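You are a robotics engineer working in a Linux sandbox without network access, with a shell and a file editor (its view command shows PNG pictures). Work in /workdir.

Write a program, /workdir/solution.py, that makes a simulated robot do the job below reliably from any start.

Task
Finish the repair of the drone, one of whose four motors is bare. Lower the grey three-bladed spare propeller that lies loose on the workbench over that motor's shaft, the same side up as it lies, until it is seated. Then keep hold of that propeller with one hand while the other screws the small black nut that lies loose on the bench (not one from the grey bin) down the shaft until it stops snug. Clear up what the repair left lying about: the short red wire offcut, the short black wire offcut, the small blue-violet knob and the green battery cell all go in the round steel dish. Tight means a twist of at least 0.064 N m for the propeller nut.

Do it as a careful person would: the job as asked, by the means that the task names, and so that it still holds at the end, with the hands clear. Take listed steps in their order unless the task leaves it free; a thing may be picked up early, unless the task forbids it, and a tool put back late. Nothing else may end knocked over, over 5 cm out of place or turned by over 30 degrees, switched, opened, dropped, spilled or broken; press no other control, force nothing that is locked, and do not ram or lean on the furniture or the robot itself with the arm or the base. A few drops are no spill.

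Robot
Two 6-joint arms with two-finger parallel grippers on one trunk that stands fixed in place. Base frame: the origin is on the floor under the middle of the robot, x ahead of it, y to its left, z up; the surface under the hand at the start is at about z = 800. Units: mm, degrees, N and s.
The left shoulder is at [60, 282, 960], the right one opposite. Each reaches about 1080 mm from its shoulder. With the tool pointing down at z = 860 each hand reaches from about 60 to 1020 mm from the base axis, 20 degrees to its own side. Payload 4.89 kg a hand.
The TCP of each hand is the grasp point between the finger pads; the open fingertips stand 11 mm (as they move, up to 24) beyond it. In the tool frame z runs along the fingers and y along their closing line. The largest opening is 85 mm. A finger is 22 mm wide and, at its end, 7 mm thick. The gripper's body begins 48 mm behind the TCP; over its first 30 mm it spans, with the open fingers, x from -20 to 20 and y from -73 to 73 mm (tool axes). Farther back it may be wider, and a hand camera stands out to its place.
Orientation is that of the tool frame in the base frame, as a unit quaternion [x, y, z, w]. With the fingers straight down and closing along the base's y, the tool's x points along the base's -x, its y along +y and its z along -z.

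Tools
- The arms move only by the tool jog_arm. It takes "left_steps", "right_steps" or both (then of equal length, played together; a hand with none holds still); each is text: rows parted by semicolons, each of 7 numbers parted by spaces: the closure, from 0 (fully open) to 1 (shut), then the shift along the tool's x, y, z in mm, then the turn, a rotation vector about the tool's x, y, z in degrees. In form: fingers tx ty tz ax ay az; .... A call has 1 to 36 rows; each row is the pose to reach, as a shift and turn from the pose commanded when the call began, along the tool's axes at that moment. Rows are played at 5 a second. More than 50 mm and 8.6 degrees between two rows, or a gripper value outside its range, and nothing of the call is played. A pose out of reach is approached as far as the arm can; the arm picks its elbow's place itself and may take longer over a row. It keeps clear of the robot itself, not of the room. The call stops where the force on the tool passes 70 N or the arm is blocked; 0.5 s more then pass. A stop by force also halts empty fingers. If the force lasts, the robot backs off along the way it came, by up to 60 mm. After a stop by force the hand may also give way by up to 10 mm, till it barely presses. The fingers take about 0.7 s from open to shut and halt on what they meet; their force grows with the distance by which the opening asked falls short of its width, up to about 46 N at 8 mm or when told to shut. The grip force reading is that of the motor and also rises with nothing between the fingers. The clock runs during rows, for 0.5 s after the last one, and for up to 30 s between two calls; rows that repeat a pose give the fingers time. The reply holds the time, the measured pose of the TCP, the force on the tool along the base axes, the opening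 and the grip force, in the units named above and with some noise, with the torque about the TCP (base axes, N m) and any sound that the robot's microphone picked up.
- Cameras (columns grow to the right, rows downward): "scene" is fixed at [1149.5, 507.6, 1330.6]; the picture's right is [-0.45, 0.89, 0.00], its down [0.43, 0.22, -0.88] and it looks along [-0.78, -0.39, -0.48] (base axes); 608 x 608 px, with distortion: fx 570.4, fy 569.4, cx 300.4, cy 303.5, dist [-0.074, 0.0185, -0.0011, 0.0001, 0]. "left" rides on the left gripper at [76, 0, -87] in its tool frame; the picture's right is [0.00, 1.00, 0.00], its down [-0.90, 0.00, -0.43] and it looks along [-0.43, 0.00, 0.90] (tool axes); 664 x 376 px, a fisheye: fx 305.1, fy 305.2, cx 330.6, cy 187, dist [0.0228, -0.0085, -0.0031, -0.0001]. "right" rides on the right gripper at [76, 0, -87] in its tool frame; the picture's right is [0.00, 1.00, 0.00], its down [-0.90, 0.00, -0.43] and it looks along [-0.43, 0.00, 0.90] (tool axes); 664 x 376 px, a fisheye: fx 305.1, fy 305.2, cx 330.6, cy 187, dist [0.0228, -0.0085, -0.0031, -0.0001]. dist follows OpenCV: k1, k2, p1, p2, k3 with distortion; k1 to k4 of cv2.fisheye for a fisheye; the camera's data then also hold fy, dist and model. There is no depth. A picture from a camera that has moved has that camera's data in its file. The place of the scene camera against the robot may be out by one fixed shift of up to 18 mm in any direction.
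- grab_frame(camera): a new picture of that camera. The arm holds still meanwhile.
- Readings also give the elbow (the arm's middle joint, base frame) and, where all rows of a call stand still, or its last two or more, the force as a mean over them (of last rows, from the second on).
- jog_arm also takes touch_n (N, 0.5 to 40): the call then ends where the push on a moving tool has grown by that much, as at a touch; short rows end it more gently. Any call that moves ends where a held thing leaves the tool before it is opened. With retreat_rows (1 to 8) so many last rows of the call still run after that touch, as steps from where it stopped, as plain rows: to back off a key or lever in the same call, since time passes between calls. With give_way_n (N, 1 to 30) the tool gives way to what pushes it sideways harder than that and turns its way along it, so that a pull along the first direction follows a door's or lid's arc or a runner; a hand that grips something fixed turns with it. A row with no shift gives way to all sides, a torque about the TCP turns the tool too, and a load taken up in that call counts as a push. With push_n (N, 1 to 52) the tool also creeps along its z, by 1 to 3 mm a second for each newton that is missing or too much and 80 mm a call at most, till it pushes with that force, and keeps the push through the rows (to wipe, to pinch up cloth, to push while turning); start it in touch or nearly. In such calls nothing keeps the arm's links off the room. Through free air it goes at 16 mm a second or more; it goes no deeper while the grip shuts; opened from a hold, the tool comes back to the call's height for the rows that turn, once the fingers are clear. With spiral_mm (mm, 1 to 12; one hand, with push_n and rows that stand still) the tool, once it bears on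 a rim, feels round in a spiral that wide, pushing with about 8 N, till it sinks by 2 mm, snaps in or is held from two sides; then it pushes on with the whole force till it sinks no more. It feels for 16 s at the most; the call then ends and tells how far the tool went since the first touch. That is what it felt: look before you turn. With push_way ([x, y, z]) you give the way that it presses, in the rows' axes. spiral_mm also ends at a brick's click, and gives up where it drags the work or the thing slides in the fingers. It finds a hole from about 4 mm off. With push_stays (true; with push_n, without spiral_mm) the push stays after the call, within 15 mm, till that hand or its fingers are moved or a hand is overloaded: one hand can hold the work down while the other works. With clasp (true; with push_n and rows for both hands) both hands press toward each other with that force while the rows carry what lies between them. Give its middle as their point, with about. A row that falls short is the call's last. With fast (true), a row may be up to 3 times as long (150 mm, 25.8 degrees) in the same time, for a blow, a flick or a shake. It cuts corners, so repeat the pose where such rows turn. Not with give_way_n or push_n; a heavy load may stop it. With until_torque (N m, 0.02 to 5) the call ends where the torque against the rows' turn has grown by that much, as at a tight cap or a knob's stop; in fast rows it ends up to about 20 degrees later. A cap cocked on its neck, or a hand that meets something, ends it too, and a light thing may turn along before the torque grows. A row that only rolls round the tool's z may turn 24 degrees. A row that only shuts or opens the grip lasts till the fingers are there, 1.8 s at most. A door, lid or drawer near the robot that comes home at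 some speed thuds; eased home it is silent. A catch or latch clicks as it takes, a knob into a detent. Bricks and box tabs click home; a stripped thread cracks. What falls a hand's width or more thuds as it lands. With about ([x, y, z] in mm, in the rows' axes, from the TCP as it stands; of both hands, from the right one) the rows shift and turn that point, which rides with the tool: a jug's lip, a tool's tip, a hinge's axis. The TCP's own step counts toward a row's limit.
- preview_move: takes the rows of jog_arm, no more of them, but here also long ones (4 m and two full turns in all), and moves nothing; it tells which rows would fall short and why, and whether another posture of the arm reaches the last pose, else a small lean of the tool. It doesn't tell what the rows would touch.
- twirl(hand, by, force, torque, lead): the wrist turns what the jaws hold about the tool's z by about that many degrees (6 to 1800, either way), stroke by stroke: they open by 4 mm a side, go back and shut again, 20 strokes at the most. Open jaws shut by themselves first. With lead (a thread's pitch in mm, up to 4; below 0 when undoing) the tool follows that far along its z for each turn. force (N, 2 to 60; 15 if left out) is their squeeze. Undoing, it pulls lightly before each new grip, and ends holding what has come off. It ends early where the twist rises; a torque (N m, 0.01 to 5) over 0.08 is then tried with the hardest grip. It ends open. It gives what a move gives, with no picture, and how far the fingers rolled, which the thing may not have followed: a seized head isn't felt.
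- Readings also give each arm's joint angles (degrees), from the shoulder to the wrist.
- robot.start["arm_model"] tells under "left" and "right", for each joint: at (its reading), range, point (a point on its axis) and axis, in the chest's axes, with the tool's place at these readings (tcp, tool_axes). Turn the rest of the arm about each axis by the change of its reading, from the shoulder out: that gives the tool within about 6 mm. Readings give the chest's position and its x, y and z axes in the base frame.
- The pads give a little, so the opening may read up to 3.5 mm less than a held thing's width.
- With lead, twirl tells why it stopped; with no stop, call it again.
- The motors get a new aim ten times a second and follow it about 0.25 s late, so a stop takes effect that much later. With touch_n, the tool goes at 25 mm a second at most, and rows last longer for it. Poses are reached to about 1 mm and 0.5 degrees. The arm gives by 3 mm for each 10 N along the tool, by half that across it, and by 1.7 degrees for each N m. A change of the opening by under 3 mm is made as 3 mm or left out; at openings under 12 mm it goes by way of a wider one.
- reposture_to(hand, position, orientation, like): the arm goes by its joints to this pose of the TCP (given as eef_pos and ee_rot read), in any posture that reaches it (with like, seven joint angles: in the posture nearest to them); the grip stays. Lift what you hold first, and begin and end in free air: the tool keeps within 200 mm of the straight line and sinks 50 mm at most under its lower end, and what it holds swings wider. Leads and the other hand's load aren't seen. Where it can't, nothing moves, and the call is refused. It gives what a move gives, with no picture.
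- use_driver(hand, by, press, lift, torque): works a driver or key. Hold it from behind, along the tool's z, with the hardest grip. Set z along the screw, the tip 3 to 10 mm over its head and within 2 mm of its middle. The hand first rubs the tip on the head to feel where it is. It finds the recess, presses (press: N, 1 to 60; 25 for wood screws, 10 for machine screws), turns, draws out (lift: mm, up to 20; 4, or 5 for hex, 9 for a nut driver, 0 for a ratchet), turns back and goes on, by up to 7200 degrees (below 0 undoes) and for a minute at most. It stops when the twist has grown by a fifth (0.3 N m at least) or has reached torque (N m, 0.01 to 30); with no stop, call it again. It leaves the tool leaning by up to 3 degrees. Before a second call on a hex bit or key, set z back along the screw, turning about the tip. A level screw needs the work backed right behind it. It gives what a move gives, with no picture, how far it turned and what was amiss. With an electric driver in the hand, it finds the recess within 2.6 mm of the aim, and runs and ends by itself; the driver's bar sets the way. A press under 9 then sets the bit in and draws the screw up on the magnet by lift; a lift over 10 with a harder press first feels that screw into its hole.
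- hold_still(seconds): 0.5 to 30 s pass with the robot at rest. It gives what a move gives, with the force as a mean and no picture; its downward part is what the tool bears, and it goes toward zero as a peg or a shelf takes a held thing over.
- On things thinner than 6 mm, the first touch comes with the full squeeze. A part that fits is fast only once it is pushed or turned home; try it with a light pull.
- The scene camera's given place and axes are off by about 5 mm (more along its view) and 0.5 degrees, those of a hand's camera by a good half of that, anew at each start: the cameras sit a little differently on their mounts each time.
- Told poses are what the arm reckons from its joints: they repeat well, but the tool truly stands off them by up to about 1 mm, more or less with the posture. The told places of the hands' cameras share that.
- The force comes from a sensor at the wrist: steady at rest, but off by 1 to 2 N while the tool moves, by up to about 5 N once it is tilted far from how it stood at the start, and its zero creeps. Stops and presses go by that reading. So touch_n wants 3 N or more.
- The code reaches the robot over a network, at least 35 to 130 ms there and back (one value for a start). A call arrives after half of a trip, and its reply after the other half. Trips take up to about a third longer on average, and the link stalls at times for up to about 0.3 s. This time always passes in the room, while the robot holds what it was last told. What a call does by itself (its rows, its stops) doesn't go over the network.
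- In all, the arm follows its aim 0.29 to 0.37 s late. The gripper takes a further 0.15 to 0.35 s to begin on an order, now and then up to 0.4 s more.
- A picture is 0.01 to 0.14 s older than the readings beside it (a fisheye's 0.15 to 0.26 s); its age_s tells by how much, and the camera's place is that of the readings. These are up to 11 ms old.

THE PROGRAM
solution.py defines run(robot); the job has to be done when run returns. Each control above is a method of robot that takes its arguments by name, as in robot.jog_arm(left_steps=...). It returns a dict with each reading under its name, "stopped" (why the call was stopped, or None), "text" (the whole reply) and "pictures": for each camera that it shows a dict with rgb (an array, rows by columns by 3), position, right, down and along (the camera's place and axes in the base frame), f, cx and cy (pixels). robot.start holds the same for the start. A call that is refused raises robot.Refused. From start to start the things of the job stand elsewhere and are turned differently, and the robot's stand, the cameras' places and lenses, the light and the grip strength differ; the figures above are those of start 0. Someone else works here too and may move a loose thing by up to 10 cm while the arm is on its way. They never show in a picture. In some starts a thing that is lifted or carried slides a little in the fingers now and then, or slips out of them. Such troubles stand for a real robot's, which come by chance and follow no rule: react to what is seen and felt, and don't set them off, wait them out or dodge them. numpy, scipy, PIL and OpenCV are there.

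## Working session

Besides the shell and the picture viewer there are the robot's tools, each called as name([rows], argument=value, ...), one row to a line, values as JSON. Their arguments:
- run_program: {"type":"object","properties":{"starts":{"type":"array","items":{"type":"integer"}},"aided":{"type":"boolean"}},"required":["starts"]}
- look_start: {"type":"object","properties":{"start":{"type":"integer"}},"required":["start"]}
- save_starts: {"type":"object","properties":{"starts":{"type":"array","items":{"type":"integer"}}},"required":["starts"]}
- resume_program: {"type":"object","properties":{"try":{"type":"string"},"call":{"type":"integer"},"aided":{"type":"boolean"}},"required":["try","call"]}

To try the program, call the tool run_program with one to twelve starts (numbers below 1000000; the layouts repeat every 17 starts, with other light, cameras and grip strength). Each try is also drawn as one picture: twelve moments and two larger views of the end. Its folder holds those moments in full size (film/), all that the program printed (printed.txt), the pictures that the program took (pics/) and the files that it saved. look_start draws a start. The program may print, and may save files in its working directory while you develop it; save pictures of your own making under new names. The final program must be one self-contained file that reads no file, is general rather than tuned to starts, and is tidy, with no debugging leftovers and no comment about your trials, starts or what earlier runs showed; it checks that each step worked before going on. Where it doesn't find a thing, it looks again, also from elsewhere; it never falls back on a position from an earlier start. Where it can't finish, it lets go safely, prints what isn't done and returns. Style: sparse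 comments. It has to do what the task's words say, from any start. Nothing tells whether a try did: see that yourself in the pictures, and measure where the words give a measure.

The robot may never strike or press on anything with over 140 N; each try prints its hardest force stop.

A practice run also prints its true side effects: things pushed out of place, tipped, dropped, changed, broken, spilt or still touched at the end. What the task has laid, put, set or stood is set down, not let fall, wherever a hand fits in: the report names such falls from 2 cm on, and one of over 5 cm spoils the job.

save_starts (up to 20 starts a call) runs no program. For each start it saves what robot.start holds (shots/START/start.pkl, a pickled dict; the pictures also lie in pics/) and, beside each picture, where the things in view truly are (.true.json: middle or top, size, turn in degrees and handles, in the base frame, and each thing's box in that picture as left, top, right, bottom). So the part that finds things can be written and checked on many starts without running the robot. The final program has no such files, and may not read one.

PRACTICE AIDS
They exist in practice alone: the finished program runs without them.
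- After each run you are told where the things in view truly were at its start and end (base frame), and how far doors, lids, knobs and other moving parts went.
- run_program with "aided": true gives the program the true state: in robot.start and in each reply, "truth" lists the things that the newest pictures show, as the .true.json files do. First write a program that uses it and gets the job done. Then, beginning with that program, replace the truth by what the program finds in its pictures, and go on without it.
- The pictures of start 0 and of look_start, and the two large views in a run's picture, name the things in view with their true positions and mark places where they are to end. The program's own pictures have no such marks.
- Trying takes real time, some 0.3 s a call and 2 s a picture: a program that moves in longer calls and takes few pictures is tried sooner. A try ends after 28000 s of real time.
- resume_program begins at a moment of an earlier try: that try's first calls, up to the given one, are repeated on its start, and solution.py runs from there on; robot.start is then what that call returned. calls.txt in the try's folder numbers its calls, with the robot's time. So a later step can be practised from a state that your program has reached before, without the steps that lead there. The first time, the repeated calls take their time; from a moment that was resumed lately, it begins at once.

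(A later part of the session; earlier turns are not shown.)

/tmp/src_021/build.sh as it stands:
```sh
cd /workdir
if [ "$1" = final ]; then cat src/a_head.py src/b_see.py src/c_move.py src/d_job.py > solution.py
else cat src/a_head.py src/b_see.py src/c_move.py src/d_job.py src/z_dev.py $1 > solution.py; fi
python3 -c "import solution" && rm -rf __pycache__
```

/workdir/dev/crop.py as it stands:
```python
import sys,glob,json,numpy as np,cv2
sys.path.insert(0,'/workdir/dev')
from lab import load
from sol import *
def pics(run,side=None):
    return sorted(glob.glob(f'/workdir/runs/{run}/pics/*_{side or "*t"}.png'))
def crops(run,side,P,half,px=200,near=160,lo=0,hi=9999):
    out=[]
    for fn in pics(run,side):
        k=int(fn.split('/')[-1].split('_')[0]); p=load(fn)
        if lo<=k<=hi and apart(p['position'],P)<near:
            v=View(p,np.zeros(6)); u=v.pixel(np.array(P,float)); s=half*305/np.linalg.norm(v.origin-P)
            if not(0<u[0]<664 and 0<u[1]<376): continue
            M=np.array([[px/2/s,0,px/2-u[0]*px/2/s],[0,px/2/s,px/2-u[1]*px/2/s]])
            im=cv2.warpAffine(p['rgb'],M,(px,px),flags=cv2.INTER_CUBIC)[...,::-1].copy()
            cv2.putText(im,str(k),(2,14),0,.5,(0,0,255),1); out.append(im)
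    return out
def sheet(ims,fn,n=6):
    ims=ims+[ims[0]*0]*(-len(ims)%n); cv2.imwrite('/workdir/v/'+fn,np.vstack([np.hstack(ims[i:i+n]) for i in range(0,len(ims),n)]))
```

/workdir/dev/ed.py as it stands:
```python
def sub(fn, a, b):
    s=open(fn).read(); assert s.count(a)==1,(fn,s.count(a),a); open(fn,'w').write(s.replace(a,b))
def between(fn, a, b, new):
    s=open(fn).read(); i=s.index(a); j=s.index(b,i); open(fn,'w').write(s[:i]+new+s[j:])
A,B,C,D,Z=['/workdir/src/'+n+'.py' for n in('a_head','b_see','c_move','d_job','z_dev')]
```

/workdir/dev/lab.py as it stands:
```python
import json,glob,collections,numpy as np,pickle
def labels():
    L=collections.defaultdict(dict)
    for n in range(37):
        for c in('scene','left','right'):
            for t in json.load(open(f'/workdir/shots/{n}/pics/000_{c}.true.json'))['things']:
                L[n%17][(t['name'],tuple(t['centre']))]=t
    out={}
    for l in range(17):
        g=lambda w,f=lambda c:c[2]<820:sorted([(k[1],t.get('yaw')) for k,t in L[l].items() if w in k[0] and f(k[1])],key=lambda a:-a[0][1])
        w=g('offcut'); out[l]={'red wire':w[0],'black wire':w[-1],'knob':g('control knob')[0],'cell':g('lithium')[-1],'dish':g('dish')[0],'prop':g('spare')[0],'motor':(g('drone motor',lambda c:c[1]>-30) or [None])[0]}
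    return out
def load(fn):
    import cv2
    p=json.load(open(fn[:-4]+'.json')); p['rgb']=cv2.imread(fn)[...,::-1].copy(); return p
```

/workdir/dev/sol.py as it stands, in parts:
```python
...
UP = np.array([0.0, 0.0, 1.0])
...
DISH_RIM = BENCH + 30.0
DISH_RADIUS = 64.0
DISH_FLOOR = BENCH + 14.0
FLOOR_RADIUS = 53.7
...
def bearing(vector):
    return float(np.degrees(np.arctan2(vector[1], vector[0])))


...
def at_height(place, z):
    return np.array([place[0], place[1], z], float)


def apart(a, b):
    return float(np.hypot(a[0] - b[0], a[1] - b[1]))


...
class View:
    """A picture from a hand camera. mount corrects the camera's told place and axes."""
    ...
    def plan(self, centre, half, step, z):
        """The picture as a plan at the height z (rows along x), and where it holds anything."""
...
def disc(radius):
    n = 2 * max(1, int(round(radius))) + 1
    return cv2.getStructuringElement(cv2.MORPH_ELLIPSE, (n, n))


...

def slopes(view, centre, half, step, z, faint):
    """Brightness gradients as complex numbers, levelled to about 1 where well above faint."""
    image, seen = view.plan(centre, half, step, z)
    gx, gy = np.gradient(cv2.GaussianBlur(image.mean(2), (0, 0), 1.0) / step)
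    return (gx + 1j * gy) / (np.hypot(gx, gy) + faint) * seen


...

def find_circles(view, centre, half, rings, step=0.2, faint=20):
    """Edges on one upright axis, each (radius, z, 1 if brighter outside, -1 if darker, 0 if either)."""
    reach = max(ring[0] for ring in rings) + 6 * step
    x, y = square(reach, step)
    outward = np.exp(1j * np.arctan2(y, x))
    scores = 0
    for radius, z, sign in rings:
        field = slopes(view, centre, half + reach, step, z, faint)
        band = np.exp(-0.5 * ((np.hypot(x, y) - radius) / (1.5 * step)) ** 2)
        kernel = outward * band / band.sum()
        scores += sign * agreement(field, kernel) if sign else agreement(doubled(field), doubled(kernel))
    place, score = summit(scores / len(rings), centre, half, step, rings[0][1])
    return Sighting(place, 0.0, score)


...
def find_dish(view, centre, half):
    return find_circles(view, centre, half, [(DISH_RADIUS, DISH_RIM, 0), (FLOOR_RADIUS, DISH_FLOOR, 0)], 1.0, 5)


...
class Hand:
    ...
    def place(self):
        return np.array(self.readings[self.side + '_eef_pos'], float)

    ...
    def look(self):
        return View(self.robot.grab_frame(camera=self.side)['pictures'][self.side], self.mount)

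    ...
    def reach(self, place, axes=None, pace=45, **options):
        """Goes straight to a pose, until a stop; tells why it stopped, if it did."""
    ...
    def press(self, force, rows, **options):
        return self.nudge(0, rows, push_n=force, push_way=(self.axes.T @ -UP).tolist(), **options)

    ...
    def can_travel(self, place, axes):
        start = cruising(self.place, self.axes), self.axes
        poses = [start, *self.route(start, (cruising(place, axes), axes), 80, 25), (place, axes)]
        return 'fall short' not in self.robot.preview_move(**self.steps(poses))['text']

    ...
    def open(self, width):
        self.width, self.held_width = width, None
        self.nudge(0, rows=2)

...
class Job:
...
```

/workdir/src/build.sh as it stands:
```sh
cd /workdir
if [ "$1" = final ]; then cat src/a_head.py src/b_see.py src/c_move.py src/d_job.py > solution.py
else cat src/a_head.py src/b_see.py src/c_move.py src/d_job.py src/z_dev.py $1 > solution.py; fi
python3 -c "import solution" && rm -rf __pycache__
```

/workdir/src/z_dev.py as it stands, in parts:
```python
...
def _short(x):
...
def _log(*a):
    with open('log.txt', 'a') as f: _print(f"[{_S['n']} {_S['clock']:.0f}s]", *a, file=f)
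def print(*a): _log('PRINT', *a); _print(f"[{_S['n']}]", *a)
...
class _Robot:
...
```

```bash
cd /workdir; cat > /tmp/q.py <<'E'
import sys; sys.path.insert(0,'/workdir/dev')
from crop import *
import lab
L=lab.labels()
for run in ['033_start207','033_start201','030_start100','030_start110','029_start17']:
    P=at_height(L[int(run.split('start')[1])%17]['dish'][0],830)
    F=[load(f) for f in pics(run,'left')[1:]]; R=[load(f) for f in pics(run,'right')[1:4]]
    for p in F[:2]+F[2:16:4]+R:
        v=View(p,np.zeros(6)); s=find_dish(v,v.centre,.65*v.half)
        if s.score>.25 and apart(s.place,P)>15: print(run,v.origin.round(),s.place.round(),round(s.score,2),P)
E
python3 /tmp/q.py
```

```text
033_start207 [ 324.  340. 1177.] [486. 123. 830.] 0.49 [ 478. -317.  830.]
033_start207 [ 323.  450. 1117.] [571. 521. 830.] 0.27 [ 478. -317.  830.]
033_start207 [ 343.  121. 1117.] [485. 107. 830.] 0.46 [ 478. -317.  830.]
033_start207 [ 514. -131. 1117.] [491.  97. 830.] 0.3 [ 478. -317.  830.]
033_start207 [ 485. -130. 1147.] [483. 108. 830.] 0.42 [ 478. -317.  830.]
033_start201 [ 324.  340. 1177.] [440. 126. 830.] 0.37 [ 403. -358.  830.]
033_start201 [ 483. -132. 1146.] [439. 109. 830.] 0.29 [ 403. -358.  830.]
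030_start100 [ 324.  339. 1177.] [431. 174. 830.] 0.44 [ 447. -347.  830.]
030_start100 [ 654.   60. 1107.] [906. 126. 830.] 0.26 [ 447. -347.  830.]
030_start110 [ 324.  340. 1177.] [479. 216. 830.] 0.45 [ 447. -132.  830.]
029_start17 [ 323.  340. 1176.] [480. 215. 830.] 0.4 [ 481. -291.  830.]
```

```bash
cd /workdir; cat > dev/sc.py <<'E'
import re,glob,collections,sys,numpy as np
D=collections.defaultdict(list)
for f in sum([glob.glob(f'runs/{r}_*/log.txt') for r in sys.argv[1:]],[]):
    phase=0
    for l in open(f):
        if 'attempt' in l: phase+=1
        m=re.search(r'\] (find_\w+) \(\) -> S\(\[\s*([-\d.]+)\s+([-\d.]+)\s+([-\d.]+)\s*\] a\S+ s([-\d.]+)',l)
        if m and phase>0: D[m.group(1),round(float(m.group(4))/4)*4 if float(m.group(4))<890 else 900,min(phase,3)].append(float(m.group(5)))
        m=re.search(r'nut_in_fingers.*,([-\d.]+)\)',l)
        if m: D['nut_in',0,0].append(float(m.group(1)))
for k in sorted(D): print(k,len(D[k]),np.percentile(D[k],[0,2,5,10,25,50,100]).round(2))
E
python3 dev/sc.py 029 030 032
cat > /tmp/p.py <<'E'
import sys; sys.path.insert(0,'dev')
from ed import *
sub(B, '''def slopes(view, centre, half, step, z, faint):
    """Brightness gradients as complex numbers, levelled to about 1 where well above faint."""
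    image, seen = view.plan(centre, half, step, z)
''', '''def slopes(view, centre, half, step, z, faint, grey_only=False):
    """Brightness gradients as complex numbers, levelled to about 1 where well above faint."""
    image, seen = view.plan(centre, half, step, z)
    if grey_only:
        share = cv2.GaussianBlur(image, (0, 0), 1.0) / np.percentile(view.picture['rgb'], 70, axis=(0, 1))
        coloured = np.ptp(share, axis=2) > 0.3 * share.max(2) + 0.06
        seen &= cv2.dilate(coloured.astype(np.uint8), disc(5 / step)) == 0
''')
sub(B, "def find_circles(view, centre, half, rings, step=0.2, faint=20):", "def find_circles(view, centre, half, rings, step=0.2, faint=20, grey_only=False):")
sub(B, "field = slopes(view, centre, half + reach, step, z, faint)", "field = slopes(view, centre, half + reach, step, z, faint, grey_only)")
sub(B, """    return find_circles(view, centre, half, [(DISH_RADIUS, DISH_RIM, 0), (FLOOR_RADIUS, DISH_FLOOR, 0)], 1.0, 5)""",
"""    rings = [(DISH_RADIUS, DISH_RIM, 0), (FLOOR_RADIUS, DISH_FLOOR, 0)]
    return find_circles(view, centre, half, rings, step=1.0, faint=2, grey_only=True)""")
E
python3 /tmp/p.py; sh src/build.sh final; cp solution.py dev/sol.py; sed -i 's/^OPT=.*/OPT=[2]/; s/,1.0,f)/,1.0,f,True)/' dev/mg2.py; python3 dev/mg2.py 029 030 033
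```

```text
('find_dish', 832, 3) 306 [0.15 0.17 0.18 0.3  0.37 0.45 0.62]
('find_hub', 808, 1) 80 [0.31 0.32 0.33 0.34 0.37 0.42 0.65]
('find_hub', 900, 1) 20 [0.68 0.68 0.68 0.69 0.7  0.7  0.75]
('find_rotor', 804, 1) 120 [0.35 0.36 0.37 0.38 0.48 0.55 0.66]
('find_rotor', 872, 1) 20 [0.35 0.36 0.37 0.38 0.39 0.4  0.45]
('find_rotor', 872, 2) 1 [0.32 0.32 0.32 0.32 0.32 0.32 0.32]
('find_shaft_top', 884, 1) 160 [0.28 0.37 0.4  0.43 0.48 0.51 0.67]
('find_shaft_top', 884, 2) 22 [0.26 0.32 0.41 0.42 0.5  0.52 0.63]
('find_spokes', 868, 1) 260 [0.13 0.15 0.17 0.36 0.39 0.46 0.55]
('nut_in', 0, 0) 20 [0.57 0.59 0.63 0.66 0.69 0.74 0.9 ]
over 32
   2 [0.38 0.4  0.47 0.57 0.65 0.69 0.7 ]
close 247
   2 [0.44 0.49 0.53 0.59 0.65 0.71 0.75]
carry 123
   2 [0.31 0.35 0.38 0.45 0.52 0.56 0.64]
false 178
   2 [0.16 0.18 0.19 0.22 0.3  0.33 0.36]
```

```bash
cd /workdir; cat > /tmp/q.py <<'E'
import sys; sys.path.insert(0,'/workdir/dev')
from crop import *
for fn in pics('033_start207','right')[4:12]:
    p=load(fn); print(fn[-13:],np.round(p['position']),round(bearing(p['right'])-90))
E
python3 /tmp/q.py; ls runs/033_start207/pics/*right.png | sed -n 5p; awk '$2>610 && $2<665' runs/033_start207/calls.txt | tr '\n' ';' | sed 's/ s / /g; s/preview_move/P/g; s/jog_arm/J/g; s/grab_frame/G/g'; cat runs/033_start207/pics/413_right.json | head -c 600
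```

```text
395_right.png [ 428.   57. 1047.] 43
398_right.png [ 409.  108. 1117.] 0
401_right.png [ 345.  119. 1118.] 0
404_right.png [ 500.   37. 1046.] -257
407_right.png [ 514.  120. 1117.] 0
410_right.png [ 174.  121. 1115.] 0
413_right.png [ 344. -130. 1116.] 0
416_right.png [ 516. -130. 1116.] 0
runs/033_start207/pics/395_right.png
458 612.6 J;459 613.2 P;460 615.6 J;461 616.5 P;462 617.8 J;463 617.9 G;464 618.1 P;465 619.8 J;466 619.9 G;467 620.2 P;468 621.5 J;469 621.6 G;470 622.0 P;471 624.3 J;472 624.4 G;473 624.6 P;474 626.9 J;475 627.0 G;476 627.3 P;477 629.6 J;478 629.7 G;479 630.1 P;480 632.2 J;481 632.3 G;482 632.6 P;483 634.3 J;484 634.3 G;485 634.6 P;486 637.7 J;487 638.7 P;488 641.0 J;489 642.0 P;490 643.2 J;491 643.3 G;492 643.5 P;493 645.2 J;494 645.3 G;495 645.7 P;496 647.1 J;497 647.2 G;498 647.6 P;499 649.9 J;500 650.0 G;501 650.2 P;502 652.5 J;503 652.5 G;504 652.9 P;505 655.2 J;506 655.2 G;507 655.6 P;508 657.7 J;509 657.8 G;510 658.1 P;511 659.8 J;512 659.9 G;513 660.3 P;514 663.4 J;515 664.4 P;{"position": [344.4, -129.8, 1116.3], "right": [0.0025, 1.0, 0.0012], "down": [0.9026, -0.0027, 0.4304], "along": [0.4304, -0.0, -0.9026], "f": 305.1, "cx": 330.6, "cy": 187.0, "fy": 305.2, "dist": [0.0228, -0.0085, -0.0031, -0.0001], "model": "fisheye", "age_s": 0.229}
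```

```bash
cd /workdir; awk '$2>150 && $2<420' runs/033_start203/calls.txt | tr '\n' ';' | sed 's/\.[0-9] s / /g; s/preview_move/P/g; s/jog_arm/J/g; s/grab_frame/G/g' | cut -c1-1800; cat > /tmp/q.py <<'E'
import sys; sys.path.insert(0,'/workdir/dev')
from crop import *
ims=crops('033_start203','left',np.array([751,78,885.]),45,near=130,lo=75)
print(len(ims)); sheet(ims[:18],'a.png')
E
python3 /tmp/q.py
```

```text
84 150 P;85 152 J;86 152 G;87 153 P;88 156 J;89 156 G;90 156 P;91 159 J;92 161 J;93 161 G;94 163 P;95 166 J;96 168 J;97 168 G;98 171 J;99 173 J;100 174 J;101 177 J;102 179 J;103 181 J;104 183 J;105 186 J;106 189 J;107 191 J;108 193 J;109 195 J;110 196 J;111 196 G;112 198 J;113 199 J;114 202 J;115 204 J;116 214 J;117 216 J;118 217 J;119 219 twirl;120 221 J;121 223 J;122 225 J;123 228 J;124 228 P;125 231 J;126 231 G;127 231 P;128 233 J;129 234 G;130 239 J;131 241 J;132 244 J;133 245 J;134 247 J;135 250 J;136 252 J;137 254 J;138 256 J;139 258 J;140 259 J;141 260 J;142 261 J;143 263 J;144 279 twirl;145 281 J;146 282 J;147 285 J;148 287 J;149 288 P;150 290 J;151 290 G;152 291 P;153 293 J;154 293 G;155 299 J;156 301 J;157 303 J;158 305 J;159 306 J;160 309 J;161 312 J;162 314 J;163 316 J;164 317 J;165 319 J;166 334 twirl;167 336 J;168 338 J;169 340 J;170 343 J;171 343 P;172 346 J;173 346 G;174 346 P;175 348 J;176 348 G;177 354 J;178 356 J;179 358 J;180 360 J;181 362 J;182 364 J;183 367 J;184 369 J;185 371 J;186 373 J;187 374 J;
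29
```

View /workdir/v/a.png

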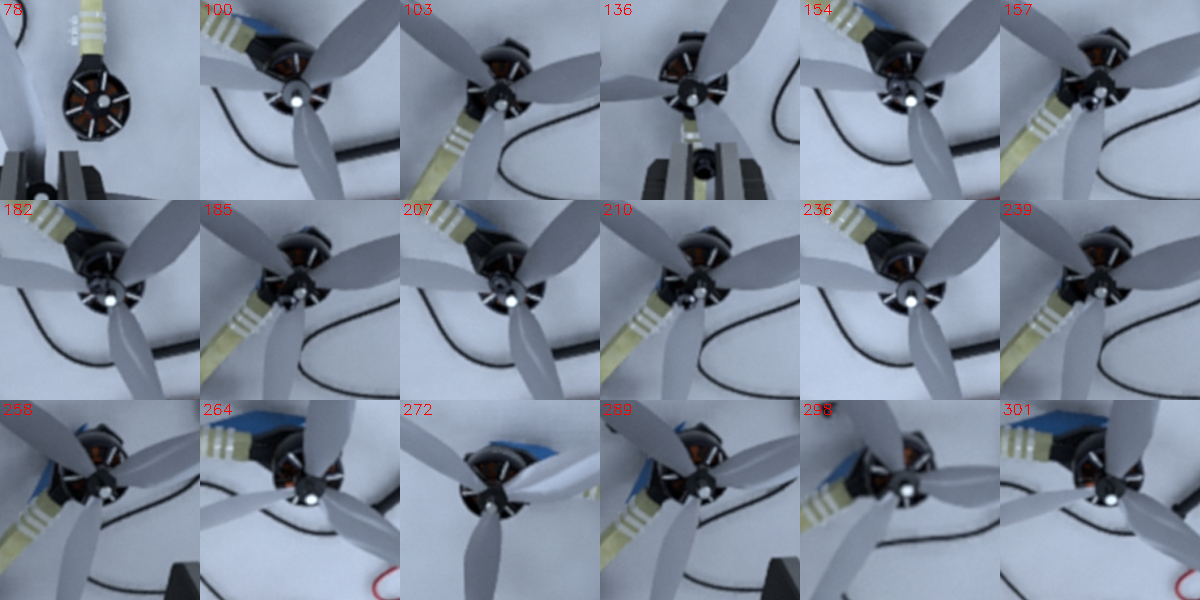

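```bash
cd /workdir; cat > dev/e22.py <<'E'

def run(robot):
    R = _Robot(robot); job = Job(R); hand = job.left
    hand.width = 0.0
    def show(t):
        r = robot.grab_frame(camera='left')
        _log(t, hand.place, _short(hand.axes), hand.opening, hand.force, [(q['name'][-6:], q['centre'], q.get('yaw'), q.get('tilt')) for q in r['truth'] if ('nut' in q['name'] or 'motor' in q['name']) and q['centre'][1] > 0])
    show('start')
    hand.reach(hand.place - 11.5 * UP, pace=1, touch_n=6); show('touch')
    hand.press(8, rows=6); show('push')
    hand.press(8, rows=6, spiral_mm=3); show('spiral')
E
sh src/build.sh dev/e22.py
```

```text
(no output)
```

resume_program(try="033_start203", call=113, aided=true)

```text
start 203: the program ran to its end; ended at 222 s after 7 calls; force stops 0; side effects: motor fr is still touched; nut fr is still touched; spare prop cw is still touched; picture: runs/034_start203/film.png
truly, at the start (base frame, mm): drone motor middle [752.0, 77.0, 859.0], turned to 0.0 degrees (shut 0.0, open 360.0); clockwise spare propeller middle [467.0, 433.0, 805.0], turned -83.0 degrees; lithium cell middle [410.0, -88.0, 809.0], turned -166.0 degrees; steel parts dish middle [444.0, -211.0, 815.0], turned 95.0 degrees; control knob middle [532.0, -61.0, 810.0], turned 159.0 degrees; wire offcut middle [470.0, 26.0, 802.0], turned 161.0 degrees; wire offcut middle [580.0, 9.0, 802.0], turned 168.0 degrees; pitch stick middle [688.0, 364.0, 861.0], turned to 0.0 degrees (shut -28.0, open 28.0); throttle stick middle [676.0, 456.0, 858.0], turned to -28.0 degrees (shut -28.0, open 28.0); arming switch middle [721.0, 472.0, 858.0], turned to -0.0 degrees (shut 0.0, open 40.0); radio power switch middle [684.0, 414.0, 846.0],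 slid to -0.0 (shut 0.0, open 8.0); radio transmitter middle [690.0, 410.0, 821.0], turned -90.0 degrees; deep kit box catch middle [635.0, -254.0, 854.0], turned to 90.0 degrees (shut 0.0, open 90.0); propeller nut middle [701.0, -110.0, 879.0], turned 180.0 degrees; anticlockwise propeller middle [692.0, -97.0, 873.0], turned 180.0 degrees; drone motor middle [701.0, -110.0, 859.0], turned to -0.0 degrees (shut 0.0, open 360.0)
truly, at the end (base frame, mm): drone motor middle [746.0, 79.0, 859.0], turned to -28.2 degrees (shut 0.0, open 360.0); clockwise spare propeller middle [762.0, 81.0, 873.0], turned 73.0 degrees; lithium cell middle [410.0, -88.0, 809.0], turned -166.0 degrees; steel parts dish middle [444.0, -211.0, 815.0], turned 95.0 degrees; control knob middle [532.0, -61.0, 810.0], turned 159.0 degrees; wire offcut middle [470.0, 26.0, 802.0], turned 161.0 degrees; wire offcut middle [580.0, 9.0, 802.0], turned 168.0 degrees; propeller nut middle [757.0, 80.0, 883.0], turned 123.0 degrees; test probe middle [706.0, 165.0, 805.0], turned 177.0 degrees; anticlockwise propeller middle [658.0, -83.0, 873.0], turned 170.0 degrees; propeller nut middle [664.0, -97.0, 879.0], turned 170.0 degrees; drone motor middle [664.0, -97.0, 859.0], turned to -0.2 degrees (shut 0.0, open 360.0); quadcopter drone middle [822.0, -61.0, 858.0], turned 156.0 degrees; test probe middle [716.0, 221.0, 805.0], turned 174.0 degrees; black power lead middle [780.0, -106.0, 858.0]; brown power lead middle [779.0, -111.0, 855.0]
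truly, parts that move: drone motor turns from 0 (shut) to 360 (open) degrees: 0 at the start, 0 to 0.2 on the way, 0.2 at the end; pitch stick turns from -28 (shut) to 28 (open) degrees: 0 at the start, 0 to 0 on the way, 0 at the end; throttle stick turns from -28 (shut) to 28 (open) degrees: -28 at the start, -28 to -28 on the way, -28 at the end; arming switch turns from 0 (shut) to 40 (open) degrees: -0 at the start, -0 to -0 on the way, -0 at the end; radio power switch slides from 0 (shut) to 8 (open) mm: -0 at the start, -0 to -0 on the way, -0 at the end; deep kit box catch turns from 0 (shut) to 90 (open) degrees: 90 at the start, 90 to 90 on the way, 90 at the end; drone motor turns from 0 (shut) to 360 (open) degrees: -0 at the start, -0 to -0 on the way, 0 at the end; drone motor turns from 0 (shut) to 360 (open) degrees: 0 at the start, -15.3 to 0 on the way, -15.3 at the end
```

```bash
cd /workdir && ls runs | tail -8 && cat runs/034_start203/log.txt | cut -c1-260 | head -80; cat dev/e22.py
```

```text
033_start205
033_start206
033_start207
033_start208
033_start209
033_start210
033_start211
034_start203
[0 0s] start [752.3  77.7 913.4] yaw-58/lean0 8.0 [ 0.1  0.3 -0.1] [(' motor', [747.0, 77.0, 860.0], None, None), ('er nut', [752.0, 78.0, 890.0], 123.0, 0)]
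[1 202s]   l {'touch_n': 6} [752.9, 77.8, 910.6] F [0.9, 0.1, 1.6] op 8.0 stopped in row 9 (left hand): the force on the tool changed by as much as was asked; the commanded pose now lies on the row's line, as far along as the tool got
[1 202s] touch [752.9  77.8 910.6] yaw-58/lean0 8.0 [0.9 0.1 1.6] [(' motor', [747.0, 77.0, 859.0], None, None), ('er nut', [753.0, 78.0, 887.0], 123.0, 0)]
[2 204s]   l {'push_n': 8} [752.9, 77.5, 910.3] F [0.4, 0.3, 7.1] op 8.0
[2 204s] push [752.9  77.5 910.3] yaw-58/lean0 8.0 [0.4 0.3 7.1] [(' motor', [747.0, 77.0, 859.0], None, None), ('er nut', [753.0, 77.0, 887.0], 123.0, 0)]
[3 222s]   l {'push_n': 8, 'spiral_mm': 3} [756.6, 80.6, 906.7] F [0.0, 2.1, 8.0] op 8.0 the left tool went since the first touch: [3.7, 2.9, -3.6]
[3 222s] spiral [756.6  80.6 906.7] yaw-58/lean0 8.0 [0.  2.1 8. ] [(' motor', [746.0, 79.0, 859.0], None, None), ('er nut', [757.0, 80.0, 883.0], 123.0, 0)]

def run(robot):
    R = _Robot(robot); job = Job(R); hand = job.left
    hand.width = 0.0
    def show(t):
        r = robot.grab_frame(camera='left')
        _log(t, hand.place, _short(hand.axes), hand.opening, hand.force, [(q['name'][-6:], q['centre'], q.get('yaw'), q.get('tilt')) for q in r['truth'] if ('nut' in q['name'] or 'motor' in q['name']) and q['centre'][1] > 0])
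    show('start')
    hand.reach(hand.place - 11.5 * UP, pace=1, touch_n=6); show('touch')
    hand.press(8, rows=6); show('push')
    hand.press(8, rows=6, spiral_mm=3); show('spiral')
```

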